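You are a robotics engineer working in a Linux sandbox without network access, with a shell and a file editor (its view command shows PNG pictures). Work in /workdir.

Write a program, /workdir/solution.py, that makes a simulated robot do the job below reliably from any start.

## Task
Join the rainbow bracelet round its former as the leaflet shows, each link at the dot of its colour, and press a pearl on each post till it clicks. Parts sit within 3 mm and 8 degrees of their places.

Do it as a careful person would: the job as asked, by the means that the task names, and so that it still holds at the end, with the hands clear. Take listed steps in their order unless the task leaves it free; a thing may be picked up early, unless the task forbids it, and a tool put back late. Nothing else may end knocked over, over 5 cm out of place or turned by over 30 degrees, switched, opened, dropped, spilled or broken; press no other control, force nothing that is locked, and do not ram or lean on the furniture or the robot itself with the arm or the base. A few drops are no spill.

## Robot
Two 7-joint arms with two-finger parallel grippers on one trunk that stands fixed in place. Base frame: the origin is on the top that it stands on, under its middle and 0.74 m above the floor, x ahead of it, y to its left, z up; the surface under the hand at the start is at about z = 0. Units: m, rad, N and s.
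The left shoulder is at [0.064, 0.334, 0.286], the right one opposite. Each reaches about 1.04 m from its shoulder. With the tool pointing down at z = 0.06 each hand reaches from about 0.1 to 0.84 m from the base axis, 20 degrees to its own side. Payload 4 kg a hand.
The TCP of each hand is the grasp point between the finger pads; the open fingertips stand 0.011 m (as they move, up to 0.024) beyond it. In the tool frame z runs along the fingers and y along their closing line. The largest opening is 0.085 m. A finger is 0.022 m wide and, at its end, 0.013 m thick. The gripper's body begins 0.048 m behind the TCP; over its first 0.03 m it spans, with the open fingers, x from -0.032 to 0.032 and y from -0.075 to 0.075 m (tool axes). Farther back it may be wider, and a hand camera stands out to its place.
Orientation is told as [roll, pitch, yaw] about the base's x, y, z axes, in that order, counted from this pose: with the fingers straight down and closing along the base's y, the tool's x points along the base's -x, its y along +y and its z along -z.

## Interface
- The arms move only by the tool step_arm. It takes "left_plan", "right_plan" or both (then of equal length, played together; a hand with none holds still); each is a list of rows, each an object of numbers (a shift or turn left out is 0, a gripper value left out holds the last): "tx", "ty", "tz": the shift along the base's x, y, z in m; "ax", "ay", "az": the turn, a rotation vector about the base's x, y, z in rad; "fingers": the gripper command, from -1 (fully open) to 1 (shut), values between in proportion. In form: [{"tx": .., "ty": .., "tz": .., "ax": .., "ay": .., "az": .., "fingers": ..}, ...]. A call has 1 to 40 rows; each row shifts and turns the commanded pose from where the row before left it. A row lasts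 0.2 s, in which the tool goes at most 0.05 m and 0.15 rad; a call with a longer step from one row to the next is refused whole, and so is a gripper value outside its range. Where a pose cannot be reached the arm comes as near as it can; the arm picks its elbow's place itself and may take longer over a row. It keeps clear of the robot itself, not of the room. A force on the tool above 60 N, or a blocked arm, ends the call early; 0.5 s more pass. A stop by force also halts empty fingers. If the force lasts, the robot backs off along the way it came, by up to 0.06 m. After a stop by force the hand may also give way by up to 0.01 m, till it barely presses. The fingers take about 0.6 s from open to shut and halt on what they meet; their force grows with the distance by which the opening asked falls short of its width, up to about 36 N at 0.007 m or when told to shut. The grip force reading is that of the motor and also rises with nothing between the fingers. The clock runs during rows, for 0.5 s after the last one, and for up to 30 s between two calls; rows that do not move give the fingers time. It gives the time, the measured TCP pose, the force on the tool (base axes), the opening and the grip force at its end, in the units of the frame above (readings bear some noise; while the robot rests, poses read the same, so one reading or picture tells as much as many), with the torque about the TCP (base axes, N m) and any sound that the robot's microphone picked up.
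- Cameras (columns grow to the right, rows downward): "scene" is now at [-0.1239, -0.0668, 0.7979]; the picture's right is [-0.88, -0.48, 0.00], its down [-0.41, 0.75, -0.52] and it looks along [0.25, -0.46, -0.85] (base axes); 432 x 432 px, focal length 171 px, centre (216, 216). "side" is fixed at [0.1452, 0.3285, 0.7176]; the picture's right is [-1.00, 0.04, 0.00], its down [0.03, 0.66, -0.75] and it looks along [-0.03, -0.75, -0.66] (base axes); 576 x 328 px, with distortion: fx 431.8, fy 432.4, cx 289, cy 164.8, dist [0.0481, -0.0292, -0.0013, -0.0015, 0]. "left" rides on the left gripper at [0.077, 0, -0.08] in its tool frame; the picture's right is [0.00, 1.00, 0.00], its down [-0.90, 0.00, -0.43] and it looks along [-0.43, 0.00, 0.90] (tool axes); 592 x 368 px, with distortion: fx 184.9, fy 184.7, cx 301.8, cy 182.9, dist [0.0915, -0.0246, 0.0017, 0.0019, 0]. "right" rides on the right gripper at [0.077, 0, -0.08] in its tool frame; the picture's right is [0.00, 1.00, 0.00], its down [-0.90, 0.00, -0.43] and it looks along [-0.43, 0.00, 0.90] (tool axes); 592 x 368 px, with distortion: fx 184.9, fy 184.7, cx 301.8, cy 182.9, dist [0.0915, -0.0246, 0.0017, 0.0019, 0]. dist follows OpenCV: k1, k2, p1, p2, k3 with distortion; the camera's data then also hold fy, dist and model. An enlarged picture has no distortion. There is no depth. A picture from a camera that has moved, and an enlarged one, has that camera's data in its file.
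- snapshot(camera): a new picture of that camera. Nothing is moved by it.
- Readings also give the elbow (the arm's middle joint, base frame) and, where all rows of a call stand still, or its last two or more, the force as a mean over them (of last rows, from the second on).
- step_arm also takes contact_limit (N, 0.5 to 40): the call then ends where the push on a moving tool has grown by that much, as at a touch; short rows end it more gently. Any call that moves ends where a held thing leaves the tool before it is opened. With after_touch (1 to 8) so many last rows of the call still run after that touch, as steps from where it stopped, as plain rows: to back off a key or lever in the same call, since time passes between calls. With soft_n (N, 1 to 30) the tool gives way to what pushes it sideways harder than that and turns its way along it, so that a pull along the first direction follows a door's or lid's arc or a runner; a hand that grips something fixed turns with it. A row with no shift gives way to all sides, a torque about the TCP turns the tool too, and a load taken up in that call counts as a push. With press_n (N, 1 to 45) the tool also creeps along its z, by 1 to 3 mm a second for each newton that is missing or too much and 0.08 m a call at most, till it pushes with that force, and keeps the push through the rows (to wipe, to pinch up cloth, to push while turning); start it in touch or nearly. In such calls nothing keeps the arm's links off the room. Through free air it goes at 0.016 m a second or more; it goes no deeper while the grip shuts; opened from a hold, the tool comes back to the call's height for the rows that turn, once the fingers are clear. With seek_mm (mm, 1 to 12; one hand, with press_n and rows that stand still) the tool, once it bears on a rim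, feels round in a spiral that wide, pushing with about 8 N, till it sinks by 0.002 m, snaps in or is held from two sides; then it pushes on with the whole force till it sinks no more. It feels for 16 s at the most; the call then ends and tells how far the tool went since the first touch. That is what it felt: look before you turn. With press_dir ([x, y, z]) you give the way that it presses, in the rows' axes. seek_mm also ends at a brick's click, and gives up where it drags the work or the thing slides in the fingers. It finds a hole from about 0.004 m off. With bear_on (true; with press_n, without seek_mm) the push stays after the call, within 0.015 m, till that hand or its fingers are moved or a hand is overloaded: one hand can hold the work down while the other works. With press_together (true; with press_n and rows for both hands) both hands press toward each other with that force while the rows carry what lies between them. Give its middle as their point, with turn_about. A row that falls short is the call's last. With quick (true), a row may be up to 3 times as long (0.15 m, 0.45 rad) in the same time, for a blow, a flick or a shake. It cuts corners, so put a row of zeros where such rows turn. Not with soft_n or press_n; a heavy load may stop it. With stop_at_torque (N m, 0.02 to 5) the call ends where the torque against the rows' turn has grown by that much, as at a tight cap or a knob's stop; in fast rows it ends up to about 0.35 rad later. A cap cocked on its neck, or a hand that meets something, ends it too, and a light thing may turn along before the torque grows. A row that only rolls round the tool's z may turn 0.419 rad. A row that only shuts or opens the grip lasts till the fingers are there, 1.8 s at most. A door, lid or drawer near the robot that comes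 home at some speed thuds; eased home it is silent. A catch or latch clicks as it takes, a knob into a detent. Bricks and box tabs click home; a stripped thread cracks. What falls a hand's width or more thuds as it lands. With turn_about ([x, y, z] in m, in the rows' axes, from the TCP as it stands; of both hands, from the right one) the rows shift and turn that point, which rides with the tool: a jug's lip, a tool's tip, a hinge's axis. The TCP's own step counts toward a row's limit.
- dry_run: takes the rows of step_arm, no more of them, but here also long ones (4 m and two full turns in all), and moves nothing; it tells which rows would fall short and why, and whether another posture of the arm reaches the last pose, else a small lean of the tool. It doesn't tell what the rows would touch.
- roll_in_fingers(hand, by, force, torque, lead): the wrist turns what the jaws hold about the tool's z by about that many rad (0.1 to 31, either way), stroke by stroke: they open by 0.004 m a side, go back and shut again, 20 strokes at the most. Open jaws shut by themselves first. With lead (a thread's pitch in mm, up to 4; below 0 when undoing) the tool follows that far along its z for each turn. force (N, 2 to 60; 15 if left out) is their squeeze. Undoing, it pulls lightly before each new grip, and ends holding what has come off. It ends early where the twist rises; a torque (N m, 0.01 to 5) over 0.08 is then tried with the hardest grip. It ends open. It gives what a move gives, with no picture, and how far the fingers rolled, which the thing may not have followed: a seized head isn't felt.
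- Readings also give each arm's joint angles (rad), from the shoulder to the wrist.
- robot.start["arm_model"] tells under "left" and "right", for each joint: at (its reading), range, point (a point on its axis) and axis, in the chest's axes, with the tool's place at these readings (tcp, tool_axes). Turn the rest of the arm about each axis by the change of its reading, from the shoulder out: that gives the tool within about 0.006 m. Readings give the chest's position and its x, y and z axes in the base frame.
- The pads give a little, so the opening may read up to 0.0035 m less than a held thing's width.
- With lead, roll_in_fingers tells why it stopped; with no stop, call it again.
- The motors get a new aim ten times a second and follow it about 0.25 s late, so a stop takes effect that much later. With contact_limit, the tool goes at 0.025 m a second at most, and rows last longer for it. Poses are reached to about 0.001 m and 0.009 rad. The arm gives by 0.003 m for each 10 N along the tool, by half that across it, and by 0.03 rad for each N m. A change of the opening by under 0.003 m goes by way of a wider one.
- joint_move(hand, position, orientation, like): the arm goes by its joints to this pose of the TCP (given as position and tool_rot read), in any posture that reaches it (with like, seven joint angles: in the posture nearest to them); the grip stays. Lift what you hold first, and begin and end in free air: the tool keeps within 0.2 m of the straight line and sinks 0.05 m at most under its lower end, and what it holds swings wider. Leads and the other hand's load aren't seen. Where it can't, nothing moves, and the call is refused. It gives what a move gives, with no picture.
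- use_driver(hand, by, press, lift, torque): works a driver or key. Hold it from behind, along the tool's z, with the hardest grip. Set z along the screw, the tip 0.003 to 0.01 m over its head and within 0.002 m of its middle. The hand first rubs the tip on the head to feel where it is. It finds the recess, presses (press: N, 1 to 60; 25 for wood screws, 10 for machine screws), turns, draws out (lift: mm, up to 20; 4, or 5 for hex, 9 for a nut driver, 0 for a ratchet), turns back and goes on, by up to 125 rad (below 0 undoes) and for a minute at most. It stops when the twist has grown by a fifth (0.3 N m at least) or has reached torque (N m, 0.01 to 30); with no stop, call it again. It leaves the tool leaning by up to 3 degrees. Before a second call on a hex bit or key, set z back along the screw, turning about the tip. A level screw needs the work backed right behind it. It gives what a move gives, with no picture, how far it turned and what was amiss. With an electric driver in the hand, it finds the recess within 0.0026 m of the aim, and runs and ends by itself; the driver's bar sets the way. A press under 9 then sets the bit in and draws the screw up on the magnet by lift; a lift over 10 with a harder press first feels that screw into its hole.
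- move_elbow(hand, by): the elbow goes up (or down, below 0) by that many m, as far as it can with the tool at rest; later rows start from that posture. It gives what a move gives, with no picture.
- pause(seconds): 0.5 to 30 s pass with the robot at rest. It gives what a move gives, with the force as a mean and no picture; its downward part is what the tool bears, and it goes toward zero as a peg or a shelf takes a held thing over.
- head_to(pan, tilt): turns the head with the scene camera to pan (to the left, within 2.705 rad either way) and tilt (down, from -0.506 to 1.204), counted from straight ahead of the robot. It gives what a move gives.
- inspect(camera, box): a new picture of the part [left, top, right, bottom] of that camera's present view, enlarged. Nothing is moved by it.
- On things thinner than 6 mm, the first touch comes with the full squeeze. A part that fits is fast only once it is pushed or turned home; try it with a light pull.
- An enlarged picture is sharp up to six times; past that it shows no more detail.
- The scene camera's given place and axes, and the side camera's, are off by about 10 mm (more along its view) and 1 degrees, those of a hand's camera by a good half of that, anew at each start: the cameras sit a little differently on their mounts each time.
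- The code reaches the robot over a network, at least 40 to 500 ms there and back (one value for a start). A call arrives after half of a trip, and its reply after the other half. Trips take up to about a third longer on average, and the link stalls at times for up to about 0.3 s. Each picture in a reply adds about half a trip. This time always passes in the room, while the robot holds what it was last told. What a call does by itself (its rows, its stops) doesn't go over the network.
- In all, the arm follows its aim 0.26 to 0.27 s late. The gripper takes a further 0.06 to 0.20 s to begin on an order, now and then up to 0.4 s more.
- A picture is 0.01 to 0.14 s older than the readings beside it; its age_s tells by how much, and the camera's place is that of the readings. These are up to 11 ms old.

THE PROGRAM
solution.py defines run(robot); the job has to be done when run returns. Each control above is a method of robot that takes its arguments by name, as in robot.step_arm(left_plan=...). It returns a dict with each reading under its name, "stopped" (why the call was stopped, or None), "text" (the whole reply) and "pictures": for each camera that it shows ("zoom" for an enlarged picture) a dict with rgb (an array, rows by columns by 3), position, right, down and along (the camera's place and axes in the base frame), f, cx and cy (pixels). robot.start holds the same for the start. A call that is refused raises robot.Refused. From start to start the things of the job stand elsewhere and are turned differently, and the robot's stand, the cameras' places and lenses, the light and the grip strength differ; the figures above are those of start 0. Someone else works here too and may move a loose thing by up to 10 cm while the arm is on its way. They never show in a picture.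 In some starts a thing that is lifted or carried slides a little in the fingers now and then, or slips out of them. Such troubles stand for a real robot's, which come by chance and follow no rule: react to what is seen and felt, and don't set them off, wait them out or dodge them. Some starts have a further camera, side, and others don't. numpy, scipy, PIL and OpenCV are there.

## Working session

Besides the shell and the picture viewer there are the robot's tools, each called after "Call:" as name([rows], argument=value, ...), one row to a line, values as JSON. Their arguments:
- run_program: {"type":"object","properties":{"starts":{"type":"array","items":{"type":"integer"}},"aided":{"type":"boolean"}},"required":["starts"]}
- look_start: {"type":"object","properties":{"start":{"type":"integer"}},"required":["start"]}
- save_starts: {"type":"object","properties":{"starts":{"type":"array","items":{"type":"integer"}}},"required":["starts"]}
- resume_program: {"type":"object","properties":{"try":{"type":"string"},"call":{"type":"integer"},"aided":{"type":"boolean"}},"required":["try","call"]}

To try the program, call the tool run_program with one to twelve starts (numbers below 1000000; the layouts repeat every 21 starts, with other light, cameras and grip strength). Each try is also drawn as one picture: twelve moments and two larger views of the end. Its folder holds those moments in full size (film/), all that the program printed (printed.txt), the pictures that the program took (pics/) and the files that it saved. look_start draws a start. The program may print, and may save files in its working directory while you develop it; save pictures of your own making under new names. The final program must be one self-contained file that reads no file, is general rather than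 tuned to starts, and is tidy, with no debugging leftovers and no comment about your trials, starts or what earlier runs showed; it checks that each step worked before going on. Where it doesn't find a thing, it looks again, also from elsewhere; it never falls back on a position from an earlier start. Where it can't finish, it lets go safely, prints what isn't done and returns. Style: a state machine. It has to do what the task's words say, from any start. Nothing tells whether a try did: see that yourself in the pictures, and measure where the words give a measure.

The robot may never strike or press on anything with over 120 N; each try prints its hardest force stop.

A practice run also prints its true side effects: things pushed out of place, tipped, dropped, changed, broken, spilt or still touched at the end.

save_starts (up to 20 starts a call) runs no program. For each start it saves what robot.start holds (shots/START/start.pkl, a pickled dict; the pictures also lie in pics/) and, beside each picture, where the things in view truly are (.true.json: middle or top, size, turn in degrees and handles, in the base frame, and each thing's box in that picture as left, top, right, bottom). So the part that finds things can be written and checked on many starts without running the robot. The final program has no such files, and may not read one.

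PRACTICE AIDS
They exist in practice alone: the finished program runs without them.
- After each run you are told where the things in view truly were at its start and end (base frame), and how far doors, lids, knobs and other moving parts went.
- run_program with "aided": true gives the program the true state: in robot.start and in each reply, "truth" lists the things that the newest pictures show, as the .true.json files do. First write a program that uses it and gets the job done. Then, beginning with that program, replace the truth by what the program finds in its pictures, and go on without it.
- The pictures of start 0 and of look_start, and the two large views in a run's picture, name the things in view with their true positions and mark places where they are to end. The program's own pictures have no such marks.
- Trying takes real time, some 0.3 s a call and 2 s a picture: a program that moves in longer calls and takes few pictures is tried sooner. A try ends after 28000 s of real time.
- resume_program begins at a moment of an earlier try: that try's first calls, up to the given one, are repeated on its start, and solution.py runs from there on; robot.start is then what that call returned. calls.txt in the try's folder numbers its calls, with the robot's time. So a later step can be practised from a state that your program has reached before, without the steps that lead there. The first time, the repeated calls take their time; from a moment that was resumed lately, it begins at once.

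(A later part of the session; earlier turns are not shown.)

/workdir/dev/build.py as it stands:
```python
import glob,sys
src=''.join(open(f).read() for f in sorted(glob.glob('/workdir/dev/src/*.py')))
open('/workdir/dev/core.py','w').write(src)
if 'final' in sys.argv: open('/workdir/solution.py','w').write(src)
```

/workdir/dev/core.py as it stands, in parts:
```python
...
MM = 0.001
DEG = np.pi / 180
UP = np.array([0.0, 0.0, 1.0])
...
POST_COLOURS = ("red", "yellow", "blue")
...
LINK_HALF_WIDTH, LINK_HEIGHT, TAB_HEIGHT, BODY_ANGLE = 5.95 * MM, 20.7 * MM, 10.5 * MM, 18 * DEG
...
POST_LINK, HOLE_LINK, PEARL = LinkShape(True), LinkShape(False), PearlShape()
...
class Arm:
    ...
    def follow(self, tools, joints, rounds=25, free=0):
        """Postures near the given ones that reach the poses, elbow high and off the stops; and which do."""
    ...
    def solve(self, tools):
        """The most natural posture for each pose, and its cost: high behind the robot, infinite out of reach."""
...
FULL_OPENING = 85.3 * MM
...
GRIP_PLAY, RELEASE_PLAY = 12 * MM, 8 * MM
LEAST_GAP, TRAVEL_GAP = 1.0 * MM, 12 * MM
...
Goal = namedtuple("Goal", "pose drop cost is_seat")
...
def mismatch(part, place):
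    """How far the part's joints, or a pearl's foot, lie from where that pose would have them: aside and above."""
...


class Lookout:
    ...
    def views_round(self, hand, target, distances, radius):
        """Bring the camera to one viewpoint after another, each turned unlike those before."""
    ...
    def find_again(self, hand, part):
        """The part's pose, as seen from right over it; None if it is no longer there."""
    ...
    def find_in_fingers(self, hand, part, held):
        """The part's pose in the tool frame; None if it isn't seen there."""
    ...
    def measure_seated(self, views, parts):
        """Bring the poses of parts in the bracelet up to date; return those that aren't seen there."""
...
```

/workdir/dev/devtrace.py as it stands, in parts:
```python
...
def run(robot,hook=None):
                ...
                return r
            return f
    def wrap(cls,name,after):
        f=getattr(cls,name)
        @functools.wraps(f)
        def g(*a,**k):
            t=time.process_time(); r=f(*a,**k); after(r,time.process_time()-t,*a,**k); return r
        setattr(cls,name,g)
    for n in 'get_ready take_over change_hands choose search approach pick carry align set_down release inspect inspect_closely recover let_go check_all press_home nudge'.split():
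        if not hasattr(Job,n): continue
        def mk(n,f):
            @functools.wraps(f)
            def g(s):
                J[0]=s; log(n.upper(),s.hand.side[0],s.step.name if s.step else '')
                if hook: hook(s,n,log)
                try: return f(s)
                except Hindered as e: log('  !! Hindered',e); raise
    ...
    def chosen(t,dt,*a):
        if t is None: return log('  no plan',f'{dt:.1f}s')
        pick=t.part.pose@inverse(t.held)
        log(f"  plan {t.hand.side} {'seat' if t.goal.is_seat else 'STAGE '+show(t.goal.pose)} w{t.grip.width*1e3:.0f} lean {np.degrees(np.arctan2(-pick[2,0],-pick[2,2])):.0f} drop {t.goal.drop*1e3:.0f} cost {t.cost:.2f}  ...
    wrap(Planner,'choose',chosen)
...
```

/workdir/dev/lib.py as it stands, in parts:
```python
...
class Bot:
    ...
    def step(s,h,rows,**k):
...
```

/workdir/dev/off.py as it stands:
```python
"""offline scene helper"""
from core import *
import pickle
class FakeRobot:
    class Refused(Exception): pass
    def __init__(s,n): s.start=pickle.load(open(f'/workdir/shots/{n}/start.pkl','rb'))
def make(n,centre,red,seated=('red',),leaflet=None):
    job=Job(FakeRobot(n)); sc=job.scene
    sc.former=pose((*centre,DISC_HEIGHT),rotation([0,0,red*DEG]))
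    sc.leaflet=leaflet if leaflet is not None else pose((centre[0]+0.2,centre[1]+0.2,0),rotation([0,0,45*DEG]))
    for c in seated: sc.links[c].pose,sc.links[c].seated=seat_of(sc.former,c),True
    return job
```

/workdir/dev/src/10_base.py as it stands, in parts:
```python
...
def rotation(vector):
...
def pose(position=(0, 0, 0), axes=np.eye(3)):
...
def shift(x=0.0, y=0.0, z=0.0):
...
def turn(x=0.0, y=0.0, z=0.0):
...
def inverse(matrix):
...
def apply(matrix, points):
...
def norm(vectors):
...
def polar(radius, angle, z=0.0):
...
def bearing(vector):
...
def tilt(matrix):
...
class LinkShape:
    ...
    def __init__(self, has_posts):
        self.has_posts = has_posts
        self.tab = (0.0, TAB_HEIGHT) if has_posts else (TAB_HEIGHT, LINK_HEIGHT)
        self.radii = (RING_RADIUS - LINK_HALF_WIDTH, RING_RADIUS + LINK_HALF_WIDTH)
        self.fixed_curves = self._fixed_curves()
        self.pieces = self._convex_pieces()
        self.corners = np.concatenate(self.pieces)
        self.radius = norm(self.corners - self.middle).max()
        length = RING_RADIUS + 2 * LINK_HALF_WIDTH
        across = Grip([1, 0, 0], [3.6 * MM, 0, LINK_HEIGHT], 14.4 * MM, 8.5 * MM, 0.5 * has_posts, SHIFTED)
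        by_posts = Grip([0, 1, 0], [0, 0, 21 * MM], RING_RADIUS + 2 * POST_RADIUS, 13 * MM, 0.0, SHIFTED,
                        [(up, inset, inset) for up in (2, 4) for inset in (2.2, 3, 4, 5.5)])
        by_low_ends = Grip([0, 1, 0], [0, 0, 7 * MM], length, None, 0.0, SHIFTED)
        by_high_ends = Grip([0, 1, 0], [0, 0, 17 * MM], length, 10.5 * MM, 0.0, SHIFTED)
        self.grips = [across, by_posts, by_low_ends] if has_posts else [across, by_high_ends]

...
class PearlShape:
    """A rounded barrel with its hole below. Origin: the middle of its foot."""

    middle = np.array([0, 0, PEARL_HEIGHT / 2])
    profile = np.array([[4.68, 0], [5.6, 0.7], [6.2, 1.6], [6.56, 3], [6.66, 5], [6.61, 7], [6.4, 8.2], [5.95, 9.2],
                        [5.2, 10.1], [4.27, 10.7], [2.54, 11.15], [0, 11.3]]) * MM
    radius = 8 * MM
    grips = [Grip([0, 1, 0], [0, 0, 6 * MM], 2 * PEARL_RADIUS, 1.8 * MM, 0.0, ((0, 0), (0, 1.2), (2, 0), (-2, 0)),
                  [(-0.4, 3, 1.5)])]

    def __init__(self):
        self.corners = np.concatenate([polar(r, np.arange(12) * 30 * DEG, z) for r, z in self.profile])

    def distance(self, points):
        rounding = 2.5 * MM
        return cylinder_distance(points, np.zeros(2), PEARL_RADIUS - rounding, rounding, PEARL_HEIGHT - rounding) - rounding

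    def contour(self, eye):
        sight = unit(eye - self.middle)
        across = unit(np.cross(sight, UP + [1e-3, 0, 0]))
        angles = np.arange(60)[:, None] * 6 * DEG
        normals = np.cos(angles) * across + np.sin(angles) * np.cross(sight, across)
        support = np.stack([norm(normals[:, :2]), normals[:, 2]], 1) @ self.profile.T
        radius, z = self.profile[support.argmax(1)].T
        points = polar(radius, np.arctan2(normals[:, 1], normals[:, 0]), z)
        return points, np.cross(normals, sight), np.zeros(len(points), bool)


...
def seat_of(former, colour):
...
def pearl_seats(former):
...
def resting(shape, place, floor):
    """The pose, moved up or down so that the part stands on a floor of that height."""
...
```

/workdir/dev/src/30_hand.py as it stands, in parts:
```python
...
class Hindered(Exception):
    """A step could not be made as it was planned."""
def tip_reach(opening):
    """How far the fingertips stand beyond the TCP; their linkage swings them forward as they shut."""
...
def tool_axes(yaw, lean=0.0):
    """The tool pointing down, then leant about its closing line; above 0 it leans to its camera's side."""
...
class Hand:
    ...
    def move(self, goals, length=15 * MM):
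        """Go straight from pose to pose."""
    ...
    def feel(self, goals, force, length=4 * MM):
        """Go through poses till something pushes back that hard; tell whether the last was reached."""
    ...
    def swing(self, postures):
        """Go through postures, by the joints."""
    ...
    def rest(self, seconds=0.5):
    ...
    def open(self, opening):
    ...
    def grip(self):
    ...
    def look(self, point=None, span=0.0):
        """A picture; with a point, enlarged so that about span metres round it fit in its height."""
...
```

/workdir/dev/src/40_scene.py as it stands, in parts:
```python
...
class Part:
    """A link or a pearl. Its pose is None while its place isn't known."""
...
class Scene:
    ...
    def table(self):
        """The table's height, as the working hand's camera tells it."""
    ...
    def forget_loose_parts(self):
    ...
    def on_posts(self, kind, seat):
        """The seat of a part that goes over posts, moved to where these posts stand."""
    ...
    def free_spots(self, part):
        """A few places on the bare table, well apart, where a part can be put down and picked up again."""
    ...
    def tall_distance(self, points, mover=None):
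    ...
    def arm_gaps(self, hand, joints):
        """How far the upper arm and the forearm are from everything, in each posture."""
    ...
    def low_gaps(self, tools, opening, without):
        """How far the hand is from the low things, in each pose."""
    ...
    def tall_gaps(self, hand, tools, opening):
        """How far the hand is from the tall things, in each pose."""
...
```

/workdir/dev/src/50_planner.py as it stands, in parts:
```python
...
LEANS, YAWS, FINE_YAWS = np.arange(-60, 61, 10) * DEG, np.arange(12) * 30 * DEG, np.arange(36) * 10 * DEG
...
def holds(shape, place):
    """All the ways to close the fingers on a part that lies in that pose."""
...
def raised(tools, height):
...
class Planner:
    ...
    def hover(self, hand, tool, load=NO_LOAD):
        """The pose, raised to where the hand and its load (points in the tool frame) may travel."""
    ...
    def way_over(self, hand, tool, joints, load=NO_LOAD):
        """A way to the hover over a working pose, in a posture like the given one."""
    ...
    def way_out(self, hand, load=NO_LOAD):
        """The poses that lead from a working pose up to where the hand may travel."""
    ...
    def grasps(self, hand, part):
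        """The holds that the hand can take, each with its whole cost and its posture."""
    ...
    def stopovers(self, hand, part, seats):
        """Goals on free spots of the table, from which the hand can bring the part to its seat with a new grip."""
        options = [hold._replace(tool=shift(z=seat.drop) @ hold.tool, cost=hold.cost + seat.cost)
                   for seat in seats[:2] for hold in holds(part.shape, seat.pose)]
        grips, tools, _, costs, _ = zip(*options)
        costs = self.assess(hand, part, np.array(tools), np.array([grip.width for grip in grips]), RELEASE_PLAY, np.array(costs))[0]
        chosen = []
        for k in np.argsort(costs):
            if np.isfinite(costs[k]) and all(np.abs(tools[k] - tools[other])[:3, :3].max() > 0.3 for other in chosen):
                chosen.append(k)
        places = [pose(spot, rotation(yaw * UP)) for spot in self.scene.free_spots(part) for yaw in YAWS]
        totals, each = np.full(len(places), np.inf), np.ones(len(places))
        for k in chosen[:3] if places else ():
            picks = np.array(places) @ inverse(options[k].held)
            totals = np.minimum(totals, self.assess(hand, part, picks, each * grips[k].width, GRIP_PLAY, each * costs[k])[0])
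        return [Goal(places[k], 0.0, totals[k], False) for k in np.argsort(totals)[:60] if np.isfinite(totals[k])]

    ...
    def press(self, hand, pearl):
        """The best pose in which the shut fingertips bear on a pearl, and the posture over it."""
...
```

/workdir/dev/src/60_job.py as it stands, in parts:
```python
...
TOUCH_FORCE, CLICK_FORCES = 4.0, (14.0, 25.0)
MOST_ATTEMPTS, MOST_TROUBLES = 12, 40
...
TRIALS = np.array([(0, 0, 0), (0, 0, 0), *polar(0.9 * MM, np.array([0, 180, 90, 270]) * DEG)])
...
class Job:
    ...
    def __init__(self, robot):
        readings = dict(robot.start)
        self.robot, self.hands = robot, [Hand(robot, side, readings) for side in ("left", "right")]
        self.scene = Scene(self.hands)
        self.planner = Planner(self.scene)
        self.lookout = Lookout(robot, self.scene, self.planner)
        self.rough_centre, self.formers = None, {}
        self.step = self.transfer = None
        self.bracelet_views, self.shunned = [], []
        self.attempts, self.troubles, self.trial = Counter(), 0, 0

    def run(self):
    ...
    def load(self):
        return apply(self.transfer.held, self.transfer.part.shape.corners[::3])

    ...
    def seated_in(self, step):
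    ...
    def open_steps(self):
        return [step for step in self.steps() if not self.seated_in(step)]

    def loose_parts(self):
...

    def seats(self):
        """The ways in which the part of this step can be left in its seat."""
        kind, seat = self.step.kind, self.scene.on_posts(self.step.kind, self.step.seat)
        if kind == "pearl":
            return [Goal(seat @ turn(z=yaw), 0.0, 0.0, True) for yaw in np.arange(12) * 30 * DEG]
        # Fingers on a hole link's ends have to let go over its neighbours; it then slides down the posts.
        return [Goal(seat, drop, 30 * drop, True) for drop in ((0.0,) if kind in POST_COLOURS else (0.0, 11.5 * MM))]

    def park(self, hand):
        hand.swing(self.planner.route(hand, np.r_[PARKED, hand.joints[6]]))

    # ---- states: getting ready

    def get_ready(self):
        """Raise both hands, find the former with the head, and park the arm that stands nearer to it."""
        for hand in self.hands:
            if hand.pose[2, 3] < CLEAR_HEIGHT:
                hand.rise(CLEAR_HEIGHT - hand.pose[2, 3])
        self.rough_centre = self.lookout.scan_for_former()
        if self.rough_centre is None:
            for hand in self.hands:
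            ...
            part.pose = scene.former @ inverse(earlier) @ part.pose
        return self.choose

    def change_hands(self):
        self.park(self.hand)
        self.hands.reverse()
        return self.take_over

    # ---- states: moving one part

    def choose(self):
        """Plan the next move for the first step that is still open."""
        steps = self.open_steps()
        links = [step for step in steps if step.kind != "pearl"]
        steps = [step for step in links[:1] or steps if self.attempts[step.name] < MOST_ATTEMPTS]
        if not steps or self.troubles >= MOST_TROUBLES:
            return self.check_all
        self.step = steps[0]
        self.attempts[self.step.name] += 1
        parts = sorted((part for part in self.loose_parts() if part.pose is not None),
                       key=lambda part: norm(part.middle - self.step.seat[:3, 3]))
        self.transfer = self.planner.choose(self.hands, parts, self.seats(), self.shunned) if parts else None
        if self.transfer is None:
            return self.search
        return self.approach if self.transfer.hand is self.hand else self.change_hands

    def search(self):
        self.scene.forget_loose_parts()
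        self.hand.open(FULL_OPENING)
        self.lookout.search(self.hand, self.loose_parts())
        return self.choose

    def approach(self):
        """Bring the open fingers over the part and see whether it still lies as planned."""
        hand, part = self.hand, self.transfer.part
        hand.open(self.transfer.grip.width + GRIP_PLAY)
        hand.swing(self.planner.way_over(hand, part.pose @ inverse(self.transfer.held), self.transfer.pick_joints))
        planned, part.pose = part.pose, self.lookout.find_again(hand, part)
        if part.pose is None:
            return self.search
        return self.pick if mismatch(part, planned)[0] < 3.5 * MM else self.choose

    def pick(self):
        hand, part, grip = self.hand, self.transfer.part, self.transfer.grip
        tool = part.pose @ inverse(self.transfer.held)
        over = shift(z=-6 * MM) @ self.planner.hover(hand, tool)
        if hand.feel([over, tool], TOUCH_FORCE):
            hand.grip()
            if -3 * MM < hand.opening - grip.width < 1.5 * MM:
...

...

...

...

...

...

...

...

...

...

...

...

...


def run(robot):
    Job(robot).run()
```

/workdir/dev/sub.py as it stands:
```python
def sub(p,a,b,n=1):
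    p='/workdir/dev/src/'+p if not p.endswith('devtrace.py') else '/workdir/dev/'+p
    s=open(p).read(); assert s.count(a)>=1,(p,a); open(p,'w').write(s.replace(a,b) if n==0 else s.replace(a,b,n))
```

```bash
cd /workdir/dev; python3 - <<'EOF'
from sub import sub
s=open('src/60_job.py').read()
a=s.index('    # ---- states: moving one part'); b=s.index('def run(robot):')
s=s[:a]+'''    # ---- states: moving one part

    def choose(self):
        """Plan the next move for the first step that is still open."""
        steps = self.open_steps()
        links = [step for step in steps if step.kind != "pearl"]
        steps = [step for step in links[:1] or steps if self.attempts[step.name] < MOST_ATTEMPTS]
        if not steps or self.troubles >= MOST_TROUBLES:
            return self.check_all
        self.step = steps[0]
        self.attempts[self.step.name] += 1
        if self.seated_in(self.step):
            return self.press_on
        parts = sorted((part for part in self.loose_parts() if part.pose is not None),
                       key=lambda part: norm(part.middle - self.step.seat[:3, 3]))
        self.transfer = self.planner.choose(self.hands, parts, self.seats()) if parts else None
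        if self.transfer is None:
            return self.search
        return self.approach if self.transfer.hand is self.hand else self.change_hands

    def search(self):
        self.scene.forget_loose_parts()
        self.set_fingers(FULL_OPENING)
        self.lookout.search(self.hand, self.loose_parts())
        return self.choose

    def approach(self):
        """Bring the open fingers over the part and see whether it still lies as planned."""
        hand, (_, part, hold, *_) = self.hand, self.transfer
        self.set_fingers(hold.grip.width + GRIP_PLAY)
        self.risked = hold.tool
        hand.swing(self.planner.way_over(hand, hold.tool, hold.joints))
        planned = part.pose = hold.tool @ hold.held
        part.pose = self.lookout.find_again(hand, part)
        if part.pose is None:
            return self.search
        return self.pick if mismatch(part, planned)[0] < 3.5 * MM else self.choose

    def pick(self):
        hand, (_, part, hold, *_) = self.hand, self.transfer
        tool = part.pose @ inverse(hold.held)
        if hand.feel([shift(z=-6 * MM) @ self.planner.hover(hand, tool), tool], TOUCH_FORCE):
            hand.grip()
            if -3 * MM < hand.opening - hold.grip.width < 1.5 * MM:
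                self.risked, self.trial = None, 0
                hand.move(self.planner.way_out(hand, self.load), 8 * MM)
                return self.carry
            hand.open(hold.grip.width + GRIP_PLAY)
        raise Hindered(f"the fingers did not close on the {part.kind} part as planned")

    def carry(self):
        hand, (_, _, hold, goal, joints, _) = self.hand, self.transfer
        self.risked = shift(z=goal.drop) @ goal.pose @ inverse(hold.held)
        hand.swing(self.planner.way_over(hand, self.risked, joints, self.load))
        return self.align

    def align(self):
        """See how the part sits in the fingers and where the posts stand, and aim accordingly."""
        hand, scene, goal = self.hand, self.scene, self.transfer.goal
        if not self.measure_load():
            return self.let_go
        part = self.transfer.part
        if goal.is_seat and part.shape is not POST_LINK:
            view = hand.look(scene.centre + LINK_HEIGHT * UP, 0.12)
            view.screens.append(Part(part.kind, part.pose).hides)
            self.lookout.measure_seated(self.bracelet_views + [view], [scene.links[colour] for colour in POST_COLOURS])
            goal = goal._replace(pose=scene.on_posts(part.kind, goal.pose))
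        return self.set_down if self.redirect([goal], LEAST_GAP) else self.replan

    def replan(self):
        """Find another goal for the part as it is held."""
        self.trial += 1
        if self.trial < len(TRIALS) and (self.redirect(self.seats())
                                         or self.redirect(self.planner.stopovers(self.hand, self.transfer.part, self.seats()))):
            return self.carry
        return self.let_go

    def set_down(self):
        """Lower the part by touch. How deep it gets tells whether it has gone over its posts or pins."""
        hand, (_, part, hold, goal, *_) = self.hand, self.transfer
        tool = shift(*TRIALS[self.trial] + goal.drop * UP) @ goal.pose @ inverse(hold.held)
        over = self.planner.hover(hand, tool, self.load)
        self.bracelet_views = []
        hand.feel([shift(z=-6 * MM) @ over, shift(z=0 if goal.drop else -4 * MM) @ tool], TOUCH_FORCE, 2.5 * MM)
        short = hand.pose[2, 3] - tool[2, 3]
        if goal.is_seat and part.shape is PEARL and not goal.drop:
            done = short < 4 * MM and self.press_till_click()
        else:
            done = short < (1.8 * MM if goal.is_seat else 4 * MM)
        if done:
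            return self.release
        hand.move(self.planner.way_out(hand, self.load), 6 * MM)
        self.trial += 1
        return self.align if self.trial < len(TRIALS) else self.let_go

    def release(self):
        hand, (_, part, hold, goal, *_) = self.hand, self.transfer
        hand.open(hold.grip.width + RELEASE_PLAY)
        part.pose = self.scene.on_posts(part.kind, self.step.seat) if goal.is_seat else goal.pose
        part.seated, part.clicked, self.risked = goal.is_seat, "snap" in hand.heard, None
        hand.move(self.planner.way_out(hand), 6 * MM)
        if goal.is_seat:
            return self.inspect
        return self.search if goal.drop else self.choose

    def press_on(self):
        """Press a pearl that sits loosely on its post with the shut fingertips."""
        hand, pearl = self.hand, self.seated_in(self.step)[0]
        self.risked, joints = self.planner.press(hand, pearl)
        self.set_fingers(0.0)
        hand.swing(self.planner.way_over(hand, self.risked, joints))
        hand.heard, self.bracelet_views = "", []
        hand.feel([shift(z=-6 * MM) @ self.planner.hover(hand, self.risked), shift(z=-5 * MM) @ self.risked], TOUCH_FORCE, 2.5 * MM)
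        pearl.clicked = abs(hand.pose[2, 3] - self.risked[2, 3]) < 4 * MM and self.press_till_click()
        if not pearl.clicked:
            raise Hindered("the pearl did not click")
        self.risked = None
        hand.move(self.planner.way_out(hand), 6 * MM)
        return self.choose

    # ---- states: checking and recovering

    def misplaced(self, views):
        """The parts of the bracelet that these pictures don't show in their seats."""
        seated = [(part, step.seat) for step in self.steps() for part in self.seated_in(step)]
        unseen = self.lookout.measure_seated(views, [part for part, _ in seated])
        return [part for part, seat in seated if part in unseen
                or np.any(np.array(mismatch(part, seat)) > (3 * MM, 6 * MM if part.shape is PEARL else 1.5 * MM))]

    def inspect(self):
        self.bracelet_views = [self.hand.look(self.scene.centre + LINK_HEIGHT * UP, 0.12)]
        return self.inspect_closely if self.transfer.part in self.misplaced(self.bracelet_views) else self.choose

    def inspect_closely(self):
        """Look at the bracelet from two sides; what isn't in its seat counts as a loose part again."""
        hand, centre = self.hand, self.scene.centre + LINK_HEIGHT * UP
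        self.set_fingers(FULL_OPENING)
        self.bracelet_views = [hand.look(centre, 0.12) for _ in self.lookout.views_round(hand, centre, (0.19, 0.19), 0.05)]
        for part in self.misplaced(self.bracelet_views):
            print(f"the {part.kind} part isn't in its seat")
            part.pose, part.seated, part.clicked = None, False, False
        return self.choose

    def recover(self):
        """After a step that failed: go on with what is still held, or get the fingers free and look at everything anew."""
        hand = self.hand
        hand.rest()
        if self.risked is not None:
            self.planner.shunned.append(self.risked)
            self.risked = None
        if self.scene.former is None:
            return self.get_ready
        if not hand.calibrated:
            return self.take_over
        if hand.grip_width is not None and hand.opening > 3 * MM:
            hand.grip_width = hand.opening
            hand.move(self.planner.way_out(hand, self.load), 6 * MM)
            return self.replan if self.measure_load() else self.let_go
        hand.grip_width = None
        hand.move(self.planner.way_out(hand), 6 * MM)
        self.scene.forget_loose_parts()
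        return self.inspect_closely

    def let_go(self):
        """Put whatever the fingers hold gently down on the bare table."""
        hand, (_, part, hold, *_) = self.hand, self.transfer
        part.pose = hand.pose @ hold.held
        places = [resting(part.shape, pose(spot) @ turn(z=yaw) @ shift(*-part.middle) @ part.pose, spot[2])
                  for spot in self.scene.free_spots(part) for yaw in YAWS]
        if self.redirect([Goal(place, 5 * MM, 0.0, False) for place in places], LEAST_GAP):
            tool = self.transfer.goal.pose @ inverse(hold.held)
            hand.swing(self.planner.way_over(hand, tool, self.transfer.joints, self.load))
        hand.feel([shift(z=-hand.pose[2, 3]) @ hand.aim], TOUCH_FORCE, 3 * MM)
        hand.open(hand.opening + RELEASE_PLAY)
        return self.recover

    def check_all(self):
        """Look over the finished work once more, then take the hand away."""
        before = len(self.open_steps())
        self.inspect_closely()
        if len(self.open_steps()) > before and self.troubles < MOST_TROUBLES:
            return self.choose
        next(self.lookout.views_round(self.hand, self.scene.centre, (0.4, 0.3), 0.0), None)
        return None


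'''+s[b:]
open('src/60_job.py','w').write(s)
sub('60_job.py','''        self.step = self.transfer = None
        self.bracelet_views, self.shunned = [], []
''','''        self.step = self.transfer = None
        self.risked = None  # The working pose that the hand is bound for, to be shunned if that goes wrong.
        self.bracelet_views = []
''')
sub('60_job.py',"apply(self.transfer.held, self.transfer.part","apply(self.transfer.hold.held, self.transfer.part")
sub('60_job.py',"return [step for step in self.steps() if not self.seated_in(step)]",
 'return [step for step in self.steps() if not any(part.clicked or step.kind != "pearl" for part in self.seated_in(step))]')
sub('60_job.py','''            return [Goal(seat @ turn(z=yaw), 0.0, 0.0, True) for yaw in np.arange(12) * 30 * DEG]
''','''            # Where the hand has to lean farther than it could at the pick, the pearl is hung askew on the post's tip.
            return ([Goal(seat @ turn(z=yaw), 0.0, 0.0, True) for yaw in YAWS]
                    + [Goal(seat @ turn(z=yaw) @ turn(y=askew * DEG), 4 * MM, 2 + askew / 10, True)
                       for yaw in FINE_YAWS for askew in (7.5, 10, 12.5, 15)])
''')
sub('60_job.py','''    # ---- states: getting ready
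''','''    def set_fingers(self, opening):
        """Open or shut the empty fingers, where there is room for that."""
        hand = self.hand
        roomy = self.planner.roomy(hand, hand.aim, opening)
        if not np.allclose(roomy, hand.aim):
            hand.move([roomy], 8 * MM)
        hand.open(opening)

    def measure_load(self):
        """See how the part sits in the fingers; tell whether it is seen there."""
        hand, (_, part, hold, *_) = self.hand, self.transfer
        held = self.lookout.find_in_fingers(hand, part, hold.held)
        if held is not None:
            self.transfer, part.pose = self.transfer._replace(hold=hold._replace(held=held)), hand.pose @ held
        return held is not None

    def redirect(self, goals, spare=0.0):
        """Make the best of these goals that of the part in the fingers; tell whether one of them can be reached."""
        hand, (_, part, hold, *_) = self.hand, self.transfer
        transfer = self.planner.transfer(hand, part, [hold._replace(cost=0.0, joints=hand.joints)], goals, spare)
        self.transfer = transfer or self.transfer
        return transfer is not None

    def press_till_click(self):
        hand = self.hand
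        for force in CLICK_FORCES:
            if "snap" not in hand.heard:
                hand.feel([shift(z=-force * MM) @ hand.aim], force, 2 * MM)
        return "snap" in hand.heard

    # ---- states: getting ready
''')
s=open('devtrace.py').read()
s=s.replace("press_home nudge","press_on replan").replace("pick=t.part.pose@inverse(t.held)","pick=t.hold.tool").replace("w{t.grip.width*1e3:.0f}","w{t.hold.grip.width*1e3:.0f} tilt {tilt(t.goal.pose)/DEG:.0f}")
open('devtrace.py','w').write(s)
EOF
python3 build.py; cat > t16.py <<'EOF'
from off import *
import time,sys,json,glob
def full(n):
    st=pickle.load(open(f'/workdir/shots/{n}/start.pkl','rb'))
    c,red={12:((0.1552,-0.340),45),20:((0.1552,-0.340),45),8:((0.4296,0.05),180)}.get(n%21,((0.1552,-0.2688),45))
    job=make(n,c,red); return job
job=full(12); sc=job.scene; sc.leaflet=pose((0.34,-0.16,0),rotation([0,0,50*DEG]))
for k,(x,y,a) in dict(orange=(.222,-.489,50),blue=(.116,-.152,72),green=(.11,-.214,-135),yellow=(.101,-.43,83),purple=(.327,-.564,64)).items(): sc.links[k].pose=pose((x,y,0),rotation([0,0,a*DEG]))
for k,p in enumerate(sc.pearls): p.pose=pose((.246+.0265*k,-.218-.0424*k,0.005))
sc.bare_table=np.array([(x,y,0) for x in np.arange(0.16,0.4,.02) for y in np.arange(-.6,-.42,.02)])
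job.hands.reverse()
while job.open_steps():
    job.step=job.open_steps()[0]; t0=time.time(); parts=job.loose_parts(); t=job.planner.choose(job.hands,parts,job.seats())
    if t is None: print(job.step.name,'none'); break
    put=shift(z=t.goal.drop)@t.goal.pose@inverse(t.hold.held); L=lambda T:round(np.degrees(np.arctan2(-T[2,0],-T[2,2])))
    w=t.hold.grip.width; m=apply(t.hold.held,t.hold.grip.point)
    print(job.step.name,t.hand.side,'seat' if t.goal.is_seat else 'stage','w',round(w*1e3),'lean',L(t.hold.tool),L(put),'drop',t.goal.drop,'cost',round(t.cost,2),'tall',[round(sc.tall_gaps(t.hand,raised(put[None],h),o)[0]*1e3,1) for h in(0,.05) for o in (w,w+.008)],'low',round(sc.low_gaps(put[None],w+.008,t.part)[0]*1e3,1),'a,b',np.round([11-abs(m[0])*1e3,(tip_reach(w)-m[2])*1e3],1),f'{time.time()-t0:.1f}s')
    if t.hand is not job.hand: job.hands.reverse()
    t.part.pose=job.step.seat if t.goal.is_seat else t.goal.pose; t.part.seated=t.part.clicked=t.goal.is_seat
    if t.part.kind=='pearl' and t.goal.drop:
        T,q=job.planner.press(t.hand,t.part); print('  press lean',L(T),sc.tall_gaps(t.hand,T[None],0)*1e3)
EOF
python3 t16.py
```

```text
blue link none
```

```bash
cd /workdir/dev; cat > t17.py <<'EOF'
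exec(open('t16.py').read().split('while job')[0])
job.step=job.open_steps()[0]; part=sc.links['blue']; seat=job.seats()[0]; R=job.hand
H=list(holds(part.shape,seat.pose)); T=np.array([h.tool for h in H]); w=np.array([h.grip.width for h in H])
for h in H:
    if h.grip.width>0.04:
        t=min(sc.tall_gaps(R,raised(h.tool[None],z),h.grip.width+p)[0] for z in (0,.05) for p in (0,.008))
        if t>0:
            q,c=R.arm.solve(h.tool[None]); print(round(np.degrees(np.arctan2(-h.tool[2,0],-h.tool[2,2]))),round(h.cost,2),round(t*1e3,1),round(sc.low_gaps(h.tool[None],h.grip.width+.008,part)[0]*1e3,1),c.round(2),q.round(2),sc.arm_gaps(R,q).round(3), job.hands[1].arm.solve(h.tool[None])[1].round(2))
print(len(job.planner.grasps(R,part)),len(job.planner.grasps(job.hands[1],part)),len(sc.free_spots(part)),len(job.planner.stopovers(R,part,[seat])))
EOF
python3 t17.py
```

```text
30 2.75 0.5 2.8 [inf] [[-0.25  0.61 -0.07  2.48  0.    0.51 -0.08]] [0.069] [inf]
30 2.75 0.5 3.9 [inf] [[-0.26  0.6  -0.07  2.48  0.    0.52 -0.07]] [0.069] [inf]
40 2.82 0.7 2.2 [0.98] [[-0.22  0.74 -0.01  2.41 -0.04  0.69 -0.01]] [0.069] [inf]
40 2.82 0.7 2.2 [0.98] [[-0.23  0.73 -0.01  2.41 -0.04  0.7  -0.02]] [0.069] [inf]
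50 2.89 0.8 -0.6 [0.57] [[-0.22  0.88 -0.    2.27 -0.04  0.87 -0.  ]] [0.069] [inf]
50 2.89 0.8 -0.4 [0.57] [[-0.22  0.87 -0.    2.27 -0.04  0.87 -0.  ]] [0.069] [inf]
60 2.96 0.8 -8.4 [0.18] [[-0.23  1.02 -0.01  2.14 -0.03  1.03 -0.01]] [0.069] [inf]
60 2.96 0.8 -6.4 [0.18] [[-0.23  1.01 -0.01  2.14 -0.03  1.04 -0.01]] [0.069] [inf]
-60 2.61 0.8 -0.9 [0.55] [[-0.57  1.1  -0.46  2.13  0.3   1.09  2.67]] [0.069] [inf]
-60 2.61 0.8 -0.9 [0.56] [[-0.57  1.1  -0.47  2.13  0.3   1.09  2.67]] [0.069] [inf]
-50 2.54 0.8 -0.6 [0.93] [[-0.56  0.96 -0.46  2.26  0.32  0.92  2.67]] [0.069] [inf]
-50 2.54 0.8 -0.4 [0.94] [[-0.56  0.95 -0.46  2.26  0.31  0.92  2.67]] [0.069] [inf]
-40 2.47 0.7 2.2 [1.31] [[-0.54  0.81 -0.45  2.39  0.33  0.74  2.66]] [0.069] [inf]
-40 2.47 0.7 2.2 [1.32] [[-0.55  0.8  -0.45  2.39  0.32  0.74  2.66]] [0.069] [inf]
145 290 5 0
```

```bash
cd /workdir/dev; cat > t18.py <<'EOF'
exec(open('t16.py').read().split('while job')[0])
np.set_printoptions(suppress=True,linewidth=170,precision=2)
print(job.hand.arm.low,job.hand.arm.high)
for c in RING_COLOURS: sc.links[c].pose,sc.links[c].seated=seat_of(sc.former,c),True
seat=min(pearl_seats(sc.former),key=lambda s:norm(s[:3,3]-job.hands[0].arm.foot)); part=sc.pearls[0]
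rows=[];T=[]
for a,b,up in ((3,1.5,-.4),(2.5,1.5,-.4),(2.5,1,-.2),(2.2,1.5,-.4)):
  for L in (10,-10):
    ax=tool_axes(0,L*DEG); tool=pose(PEARL.middle+up*MM*UP-ax@[-np.sign(L)*(11-a)*MM,0,tip_reach(.0133)-b*MM],ax)
    for yaw,ask,roll,drop in itertools.product(np.arange(-35,10,2.5)+(0 if L>0 else 180),np.arange(7.5,26,2.5),(-10,-7.5,-5,-2.5,0,2.5,5,7.5,10),(3,4,5)):
        rows.append((a,b,L,yaw,ask,roll,drop,np.hypot(ask,roll))); T.append(shift(z=drop*MM)@seat@turn(z=yaw*DEG-bearing(seat[:3,0]))@turn(x=roll*DEG,y=np.sign(L)*ask*DEG)@tool)
rows=np.array(rows);T=np.array(T); print(len(T))
for h in job.hands:
    t=np.min([sc.tall_gaps(h,raised(T,z),.0133+p) for z in (0,.05) for p in(0,.008)],0); k=np.flatnonzero(t>0.5*MM)
    l=sc.low_gaps(T[k],.0213,part); k,l=k[l>0.8*MM],l[l>0.8*MM]; q,c=h.arm.solve(T[k]); ok=np.isfinite(c)&h.arm.follow(raised(T[k],0.03),q)[1]
    R=np.c_[rows[k],t[k]*1e3,l*1e3,c,q[:,3]][ok]; print(h.side,len(k),ok.sum(),'a b L yaw askew roll drop tilt tall low cost elbow')
    for m in (0.5,1,1.5,2):
        S=R[R[:,8]>m]
        if len(S): print(S[np.argsort(S[:,7]+0.3*S[:,6]-2*S[:,0]-S[:,1])[:3]])
EOF
python3 t18.py
```

```text
[-3.05 -2.2  -3.05  0.03 -3.05 -2.04 -3.05] [3.05 2.2  3.05 2.53 3.05 2.04 3.05]
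31104
right 0 0 a b L yaw askew roll drop tilt tall low cost elbow
left 0 0 a b L yaw askew roll drop tilt tall low cost elbow
```

```bash
cd /workdir/dev; sed -i 's/(0 if L>0 else 180)/(180 if L>0 else 0)/; s/y=np.sign(L)\*ask/y=-np.sign(L)*ask/' t18.py; python3 t18.py
```

```text
[-3.05 -2.2  -3.05  0.03 -3.05 -2.04 -3.05] [3.05 2.2  3.05 2.53 3.05 2.04 3.05]
31104
right 948 12 a b L yaw askew roll drop tilt tall low cost elbow
[[  3.     1.5   10.   152.5   22.5   10.     5.    24.62   0.81   0.98   1.21   2.48]
 [  3.     1.5   10.   155.    22.5   10.     5.    24.62   1.29   0.98   1.21   2.48]
 [  3.     1.5   10.   157.5   22.5   10.     5.    24.62   1.77   0.98   1.23   2.48]]
[[  3.     1.5   10.   155.    22.5   10.     5.    24.62   1.29   0.98   1.21   2.48]
 [  3.     1.5   10.   157.5   22.5   10.     5.    24.62   1.77   0.98   1.23   2.48]
 [  2.5    1.    10.   150.    22.5   10.     5.    24.62   1.08   1.31   1.2    2.48]]
[[  3.     1.5   10.   157.5   22.5   10.     5.    24.62   1.77   0.98   1.23   2.48]
 [  2.5    1.    10.   152.5   22.5   10.     5.    24.62   1.57   1.31   1.2    2.48]
 [  2.5    1.    10.   155.    22.5   10.     5.    24.62   2.06   1.31   1.21   2.48]]
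[[  2.5    1.    10.   155.    22.5   10.     5.    24.62   2.06   1.31   1.21   2.48]
 [  2.5    1.    10.   157.5   22.5   10.     5.    24.62   2.52   1.31   1.21   2.48]
 [  2.5    1.    10.   160.    22.5   10.     5.    24.62   2.98   1.31   1.22   2.48]]
left 948 586 a b L yaw askew roll drop tilt tall low cost elbow
[[  3.     1.5   10.   167.5   12.5    2.5    4.    12.75   0.56   1.72   0.24   0.34]
 [  3.     1.5   10.   165.    12.5    2.5    4.    12.75   1.03   1.72   0.77   0.23]
 [  3.     1.5   10.   165.    12.5    2.5    5.    12.75   1.03   2.72   0.78   0.23]]
[[  3.     1.5   10.   165.    12.5    2.5    4.    12.75   1.03   1.72   0.77   0.23]
 [  3.     1.5   10.   165.    12.5    2.5    5.    12.75   1.03   2.72   0.78   0.23]
 [  3.     1.5   10.   165.    12.5    5.     3.    13.46   1.1    1.19   0.04   0.44]]
[[  2.5    1.    10.   165.    12.5    2.5    3.    12.75   1.72   1.19   0.8    0.23]
 [  2.5    1.5   10.   162.5   12.5    5.     3.    13.46   1.6    0.99   0.16   0.35]
 [  2.5    1.5   10.   165.    12.5    5.     3.    13.46   1.55   0.99   0.04   0.43]]
[[  2.5    1.    10.   162.5   15.     5.     3.    15.81   2.23   0.83   0.89   0.21]
 [  2.5    1.    10.   165.    15.     5.     3.    15.81   2.14   0.83   0.27   0.33]
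 [  2.5    1.    10.   165.    15.     5.     4.    15.81   2.14   1.83   0.28   0.33]]
```

```bash
cd /workdir/dev; python3 - <<'EOF'
from sub import sub
s=open('src/60_job.py').read()
a=s.index('    def seats(self):'); b=s.index('    def park(self')
s=s[:a]+'''    def seats(self):
        """The ways in which the part of this step can be left in its seat.

        Close by something tall, the hand gains room if the part leans away from it; let go, the part rights itself.
        """
        kind, seat = self.step.kind, self.scene.on_posts(self.step.kind, self.step.seat)
        if kind == "pearl":
            angles = np.arange(72) * 5 * DEG
            tightest = angles[self.scene.tall_distance(apply(seat, polar(0.01, angles))).argmin()]
            return ([Goal(seat @ turn(z=yaw), 0.0, 0.0, True) for yaw in YAWS]
                    + [Goal(seat @ turn(z=tightest + yaw) @ turn(x=roll, y=-askew), 4 * MM, 1 + 6 * np.hypot(roll, askew), True)
                       for yaw, roll, askew in itertools.product(*np.array([(-4, 0, 4), (-5, 0, 5), (10, 12.5, 15)]) * DEG)])
        if kind in POST_COLOURS:
            return [Goal(resting(POST_LINK, seat @ turn(y=-askew), seat[2, 3]), 0.0, 9 * askew, True) for askew in (0, 5 * DEG, 8 * DEG)]
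        # Fingers on a hole link's ends have to let go over its neighbours; it then slides down the posts.
        return [Goal(seat, drop, 30 * drop, True) for drop in (0.0, 11.5 * MM)]

'''+s[b:]
open('src/60_job.py','w').write(s)
sub('50_planner.py',"for seat in seats[:2]","for seat in seats[:3]")
sub('10_base.py',"[(-0.4, 3, 1.5)])]","[(-0.4, 3, 1.5), (-0.4, 2.6, 1.4)])]")
sub('10_base.py',"for up in (2, 4) for inset in (2.2, 3, 4, 5.5)]","for up in (2, 4) for inset in (2.5, 3.2, 4, 5.5)]")
EOF
python3 build.py; python3 t16.py
```

```text
blue link right stage w 41 lean 30 30 drop 0.0 cost 7.99 tall [np.float64(109.7), np.float64(109.7), np.float64(132.3), np.float64(132.3)] low 14.1 a,b [8.  4.6] 19.1s
blue link right seat w 41 lean 40 45 drop 0.0 cost 6.61 tall [np.float64(2.6), np.float64(4.0), np.float64(1.6), np.float64(3.2)] low 1.5 a,b [5.8 0.1] 17.4s
yellow link right stage w 41 lean 50 50 drop 0.0 cost 3.02 tall [np.float64(215.3), np.float64(216.4), np.float64(220.8), np.float64(221.3)] low 10.5 a,b [5.2 6.2] 14.6s
yellow link right seat w 41 lean 50 50 drop 0.0 cost 2.06 tall [np.float64(17.2), np.float64(14.9), np.float64(16.8), np.float64(14.6)] low 5.2 a,b [5.2 6.2] 5.9s
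orange link right seat w 48 lean 50 50 drop 0.0115 cost 2.4 tall [np.float64(51.0), np.float64(52.7), np.float64(51.0), np.float64(52.7)] low 2.3 a,b [4.2 5.1] 1.5s
green link right stage w 48 lean 40 40 drop 0.0 cost 4.86 tall [np.float64(102.2), np.float64(102.2), np.float64(124.9), np.float64(124.9)] low 11.7 a,b [5.1 4.2] 6.6s
green link right seat w 14 lean 40 40 drop 0.0 cost 3.64 tall [np.float64(5.0), np.float64(4.6), np.float64(3.6), np.float64(3.2)] low 2.7 a,b [9.8 5.7] 2.2s
purple link right seat w 14 lean 50 50 drop 0.0 cost 2.07 tall [np.float64(15.8), np.float64(16.5), np.float64(14.8), np.float64(15.6)] low 2.7 a,b [8.  9.5] 1.4s
pearl 5 left seat w 13 lean 10 23 drop 0.004 cost 7.23 tall [np.float64(1.3), np.float64(1.3), np.float64(1.2), np.float64(1.3)] low 2.5 a,b [2.9 1.9] 58.1s
  press lean 22 [1.33228122]
pearl 6 left seat w 13 lean -60 -60 drop 0.0 cost 2.93 tall [np.float64(2.1), np.float64(3.2), np.float64(2.1), np.float64(3.2)] low 3.6 a,b [3.4 2.5] 32.9s
pearl 4 left seat w 13 lean -40 -40 drop 0.0 cost 1.09 tall [np.float64(13.7), np.float64(11.4), np.float64(13.7), np.float64(11.4)] low 4.2 a,b [3.3 2.7] 10.3s
pearl 1 left seat w 13 lean -30 -30 drop 0.0 cost 0.92 tall [np.float64(13.3), np.float64(13.3), np.float64(13.3), np.float64(13.3)] low 2.8 a,b [4.2 2.4] 10.6s
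pearl 2 left seat w 13 lean -30 -30 drop 0.0 cost 0.68 tall [np.float64(38.2), np.float64(38.2), np.float64(37.2), np.float64(37.2)] low 2.6 a,b [4.2 2.4] 10.8s
pearl 3 left seat w 13 lean -30 -30 drop 0.0 cost 0.48 tall [np.float64(35.9), np.float64(34.4), np.float64(32.3), np.float64(32.3)] low 5.3 a,b [4.2 2.4] 10.8s
```

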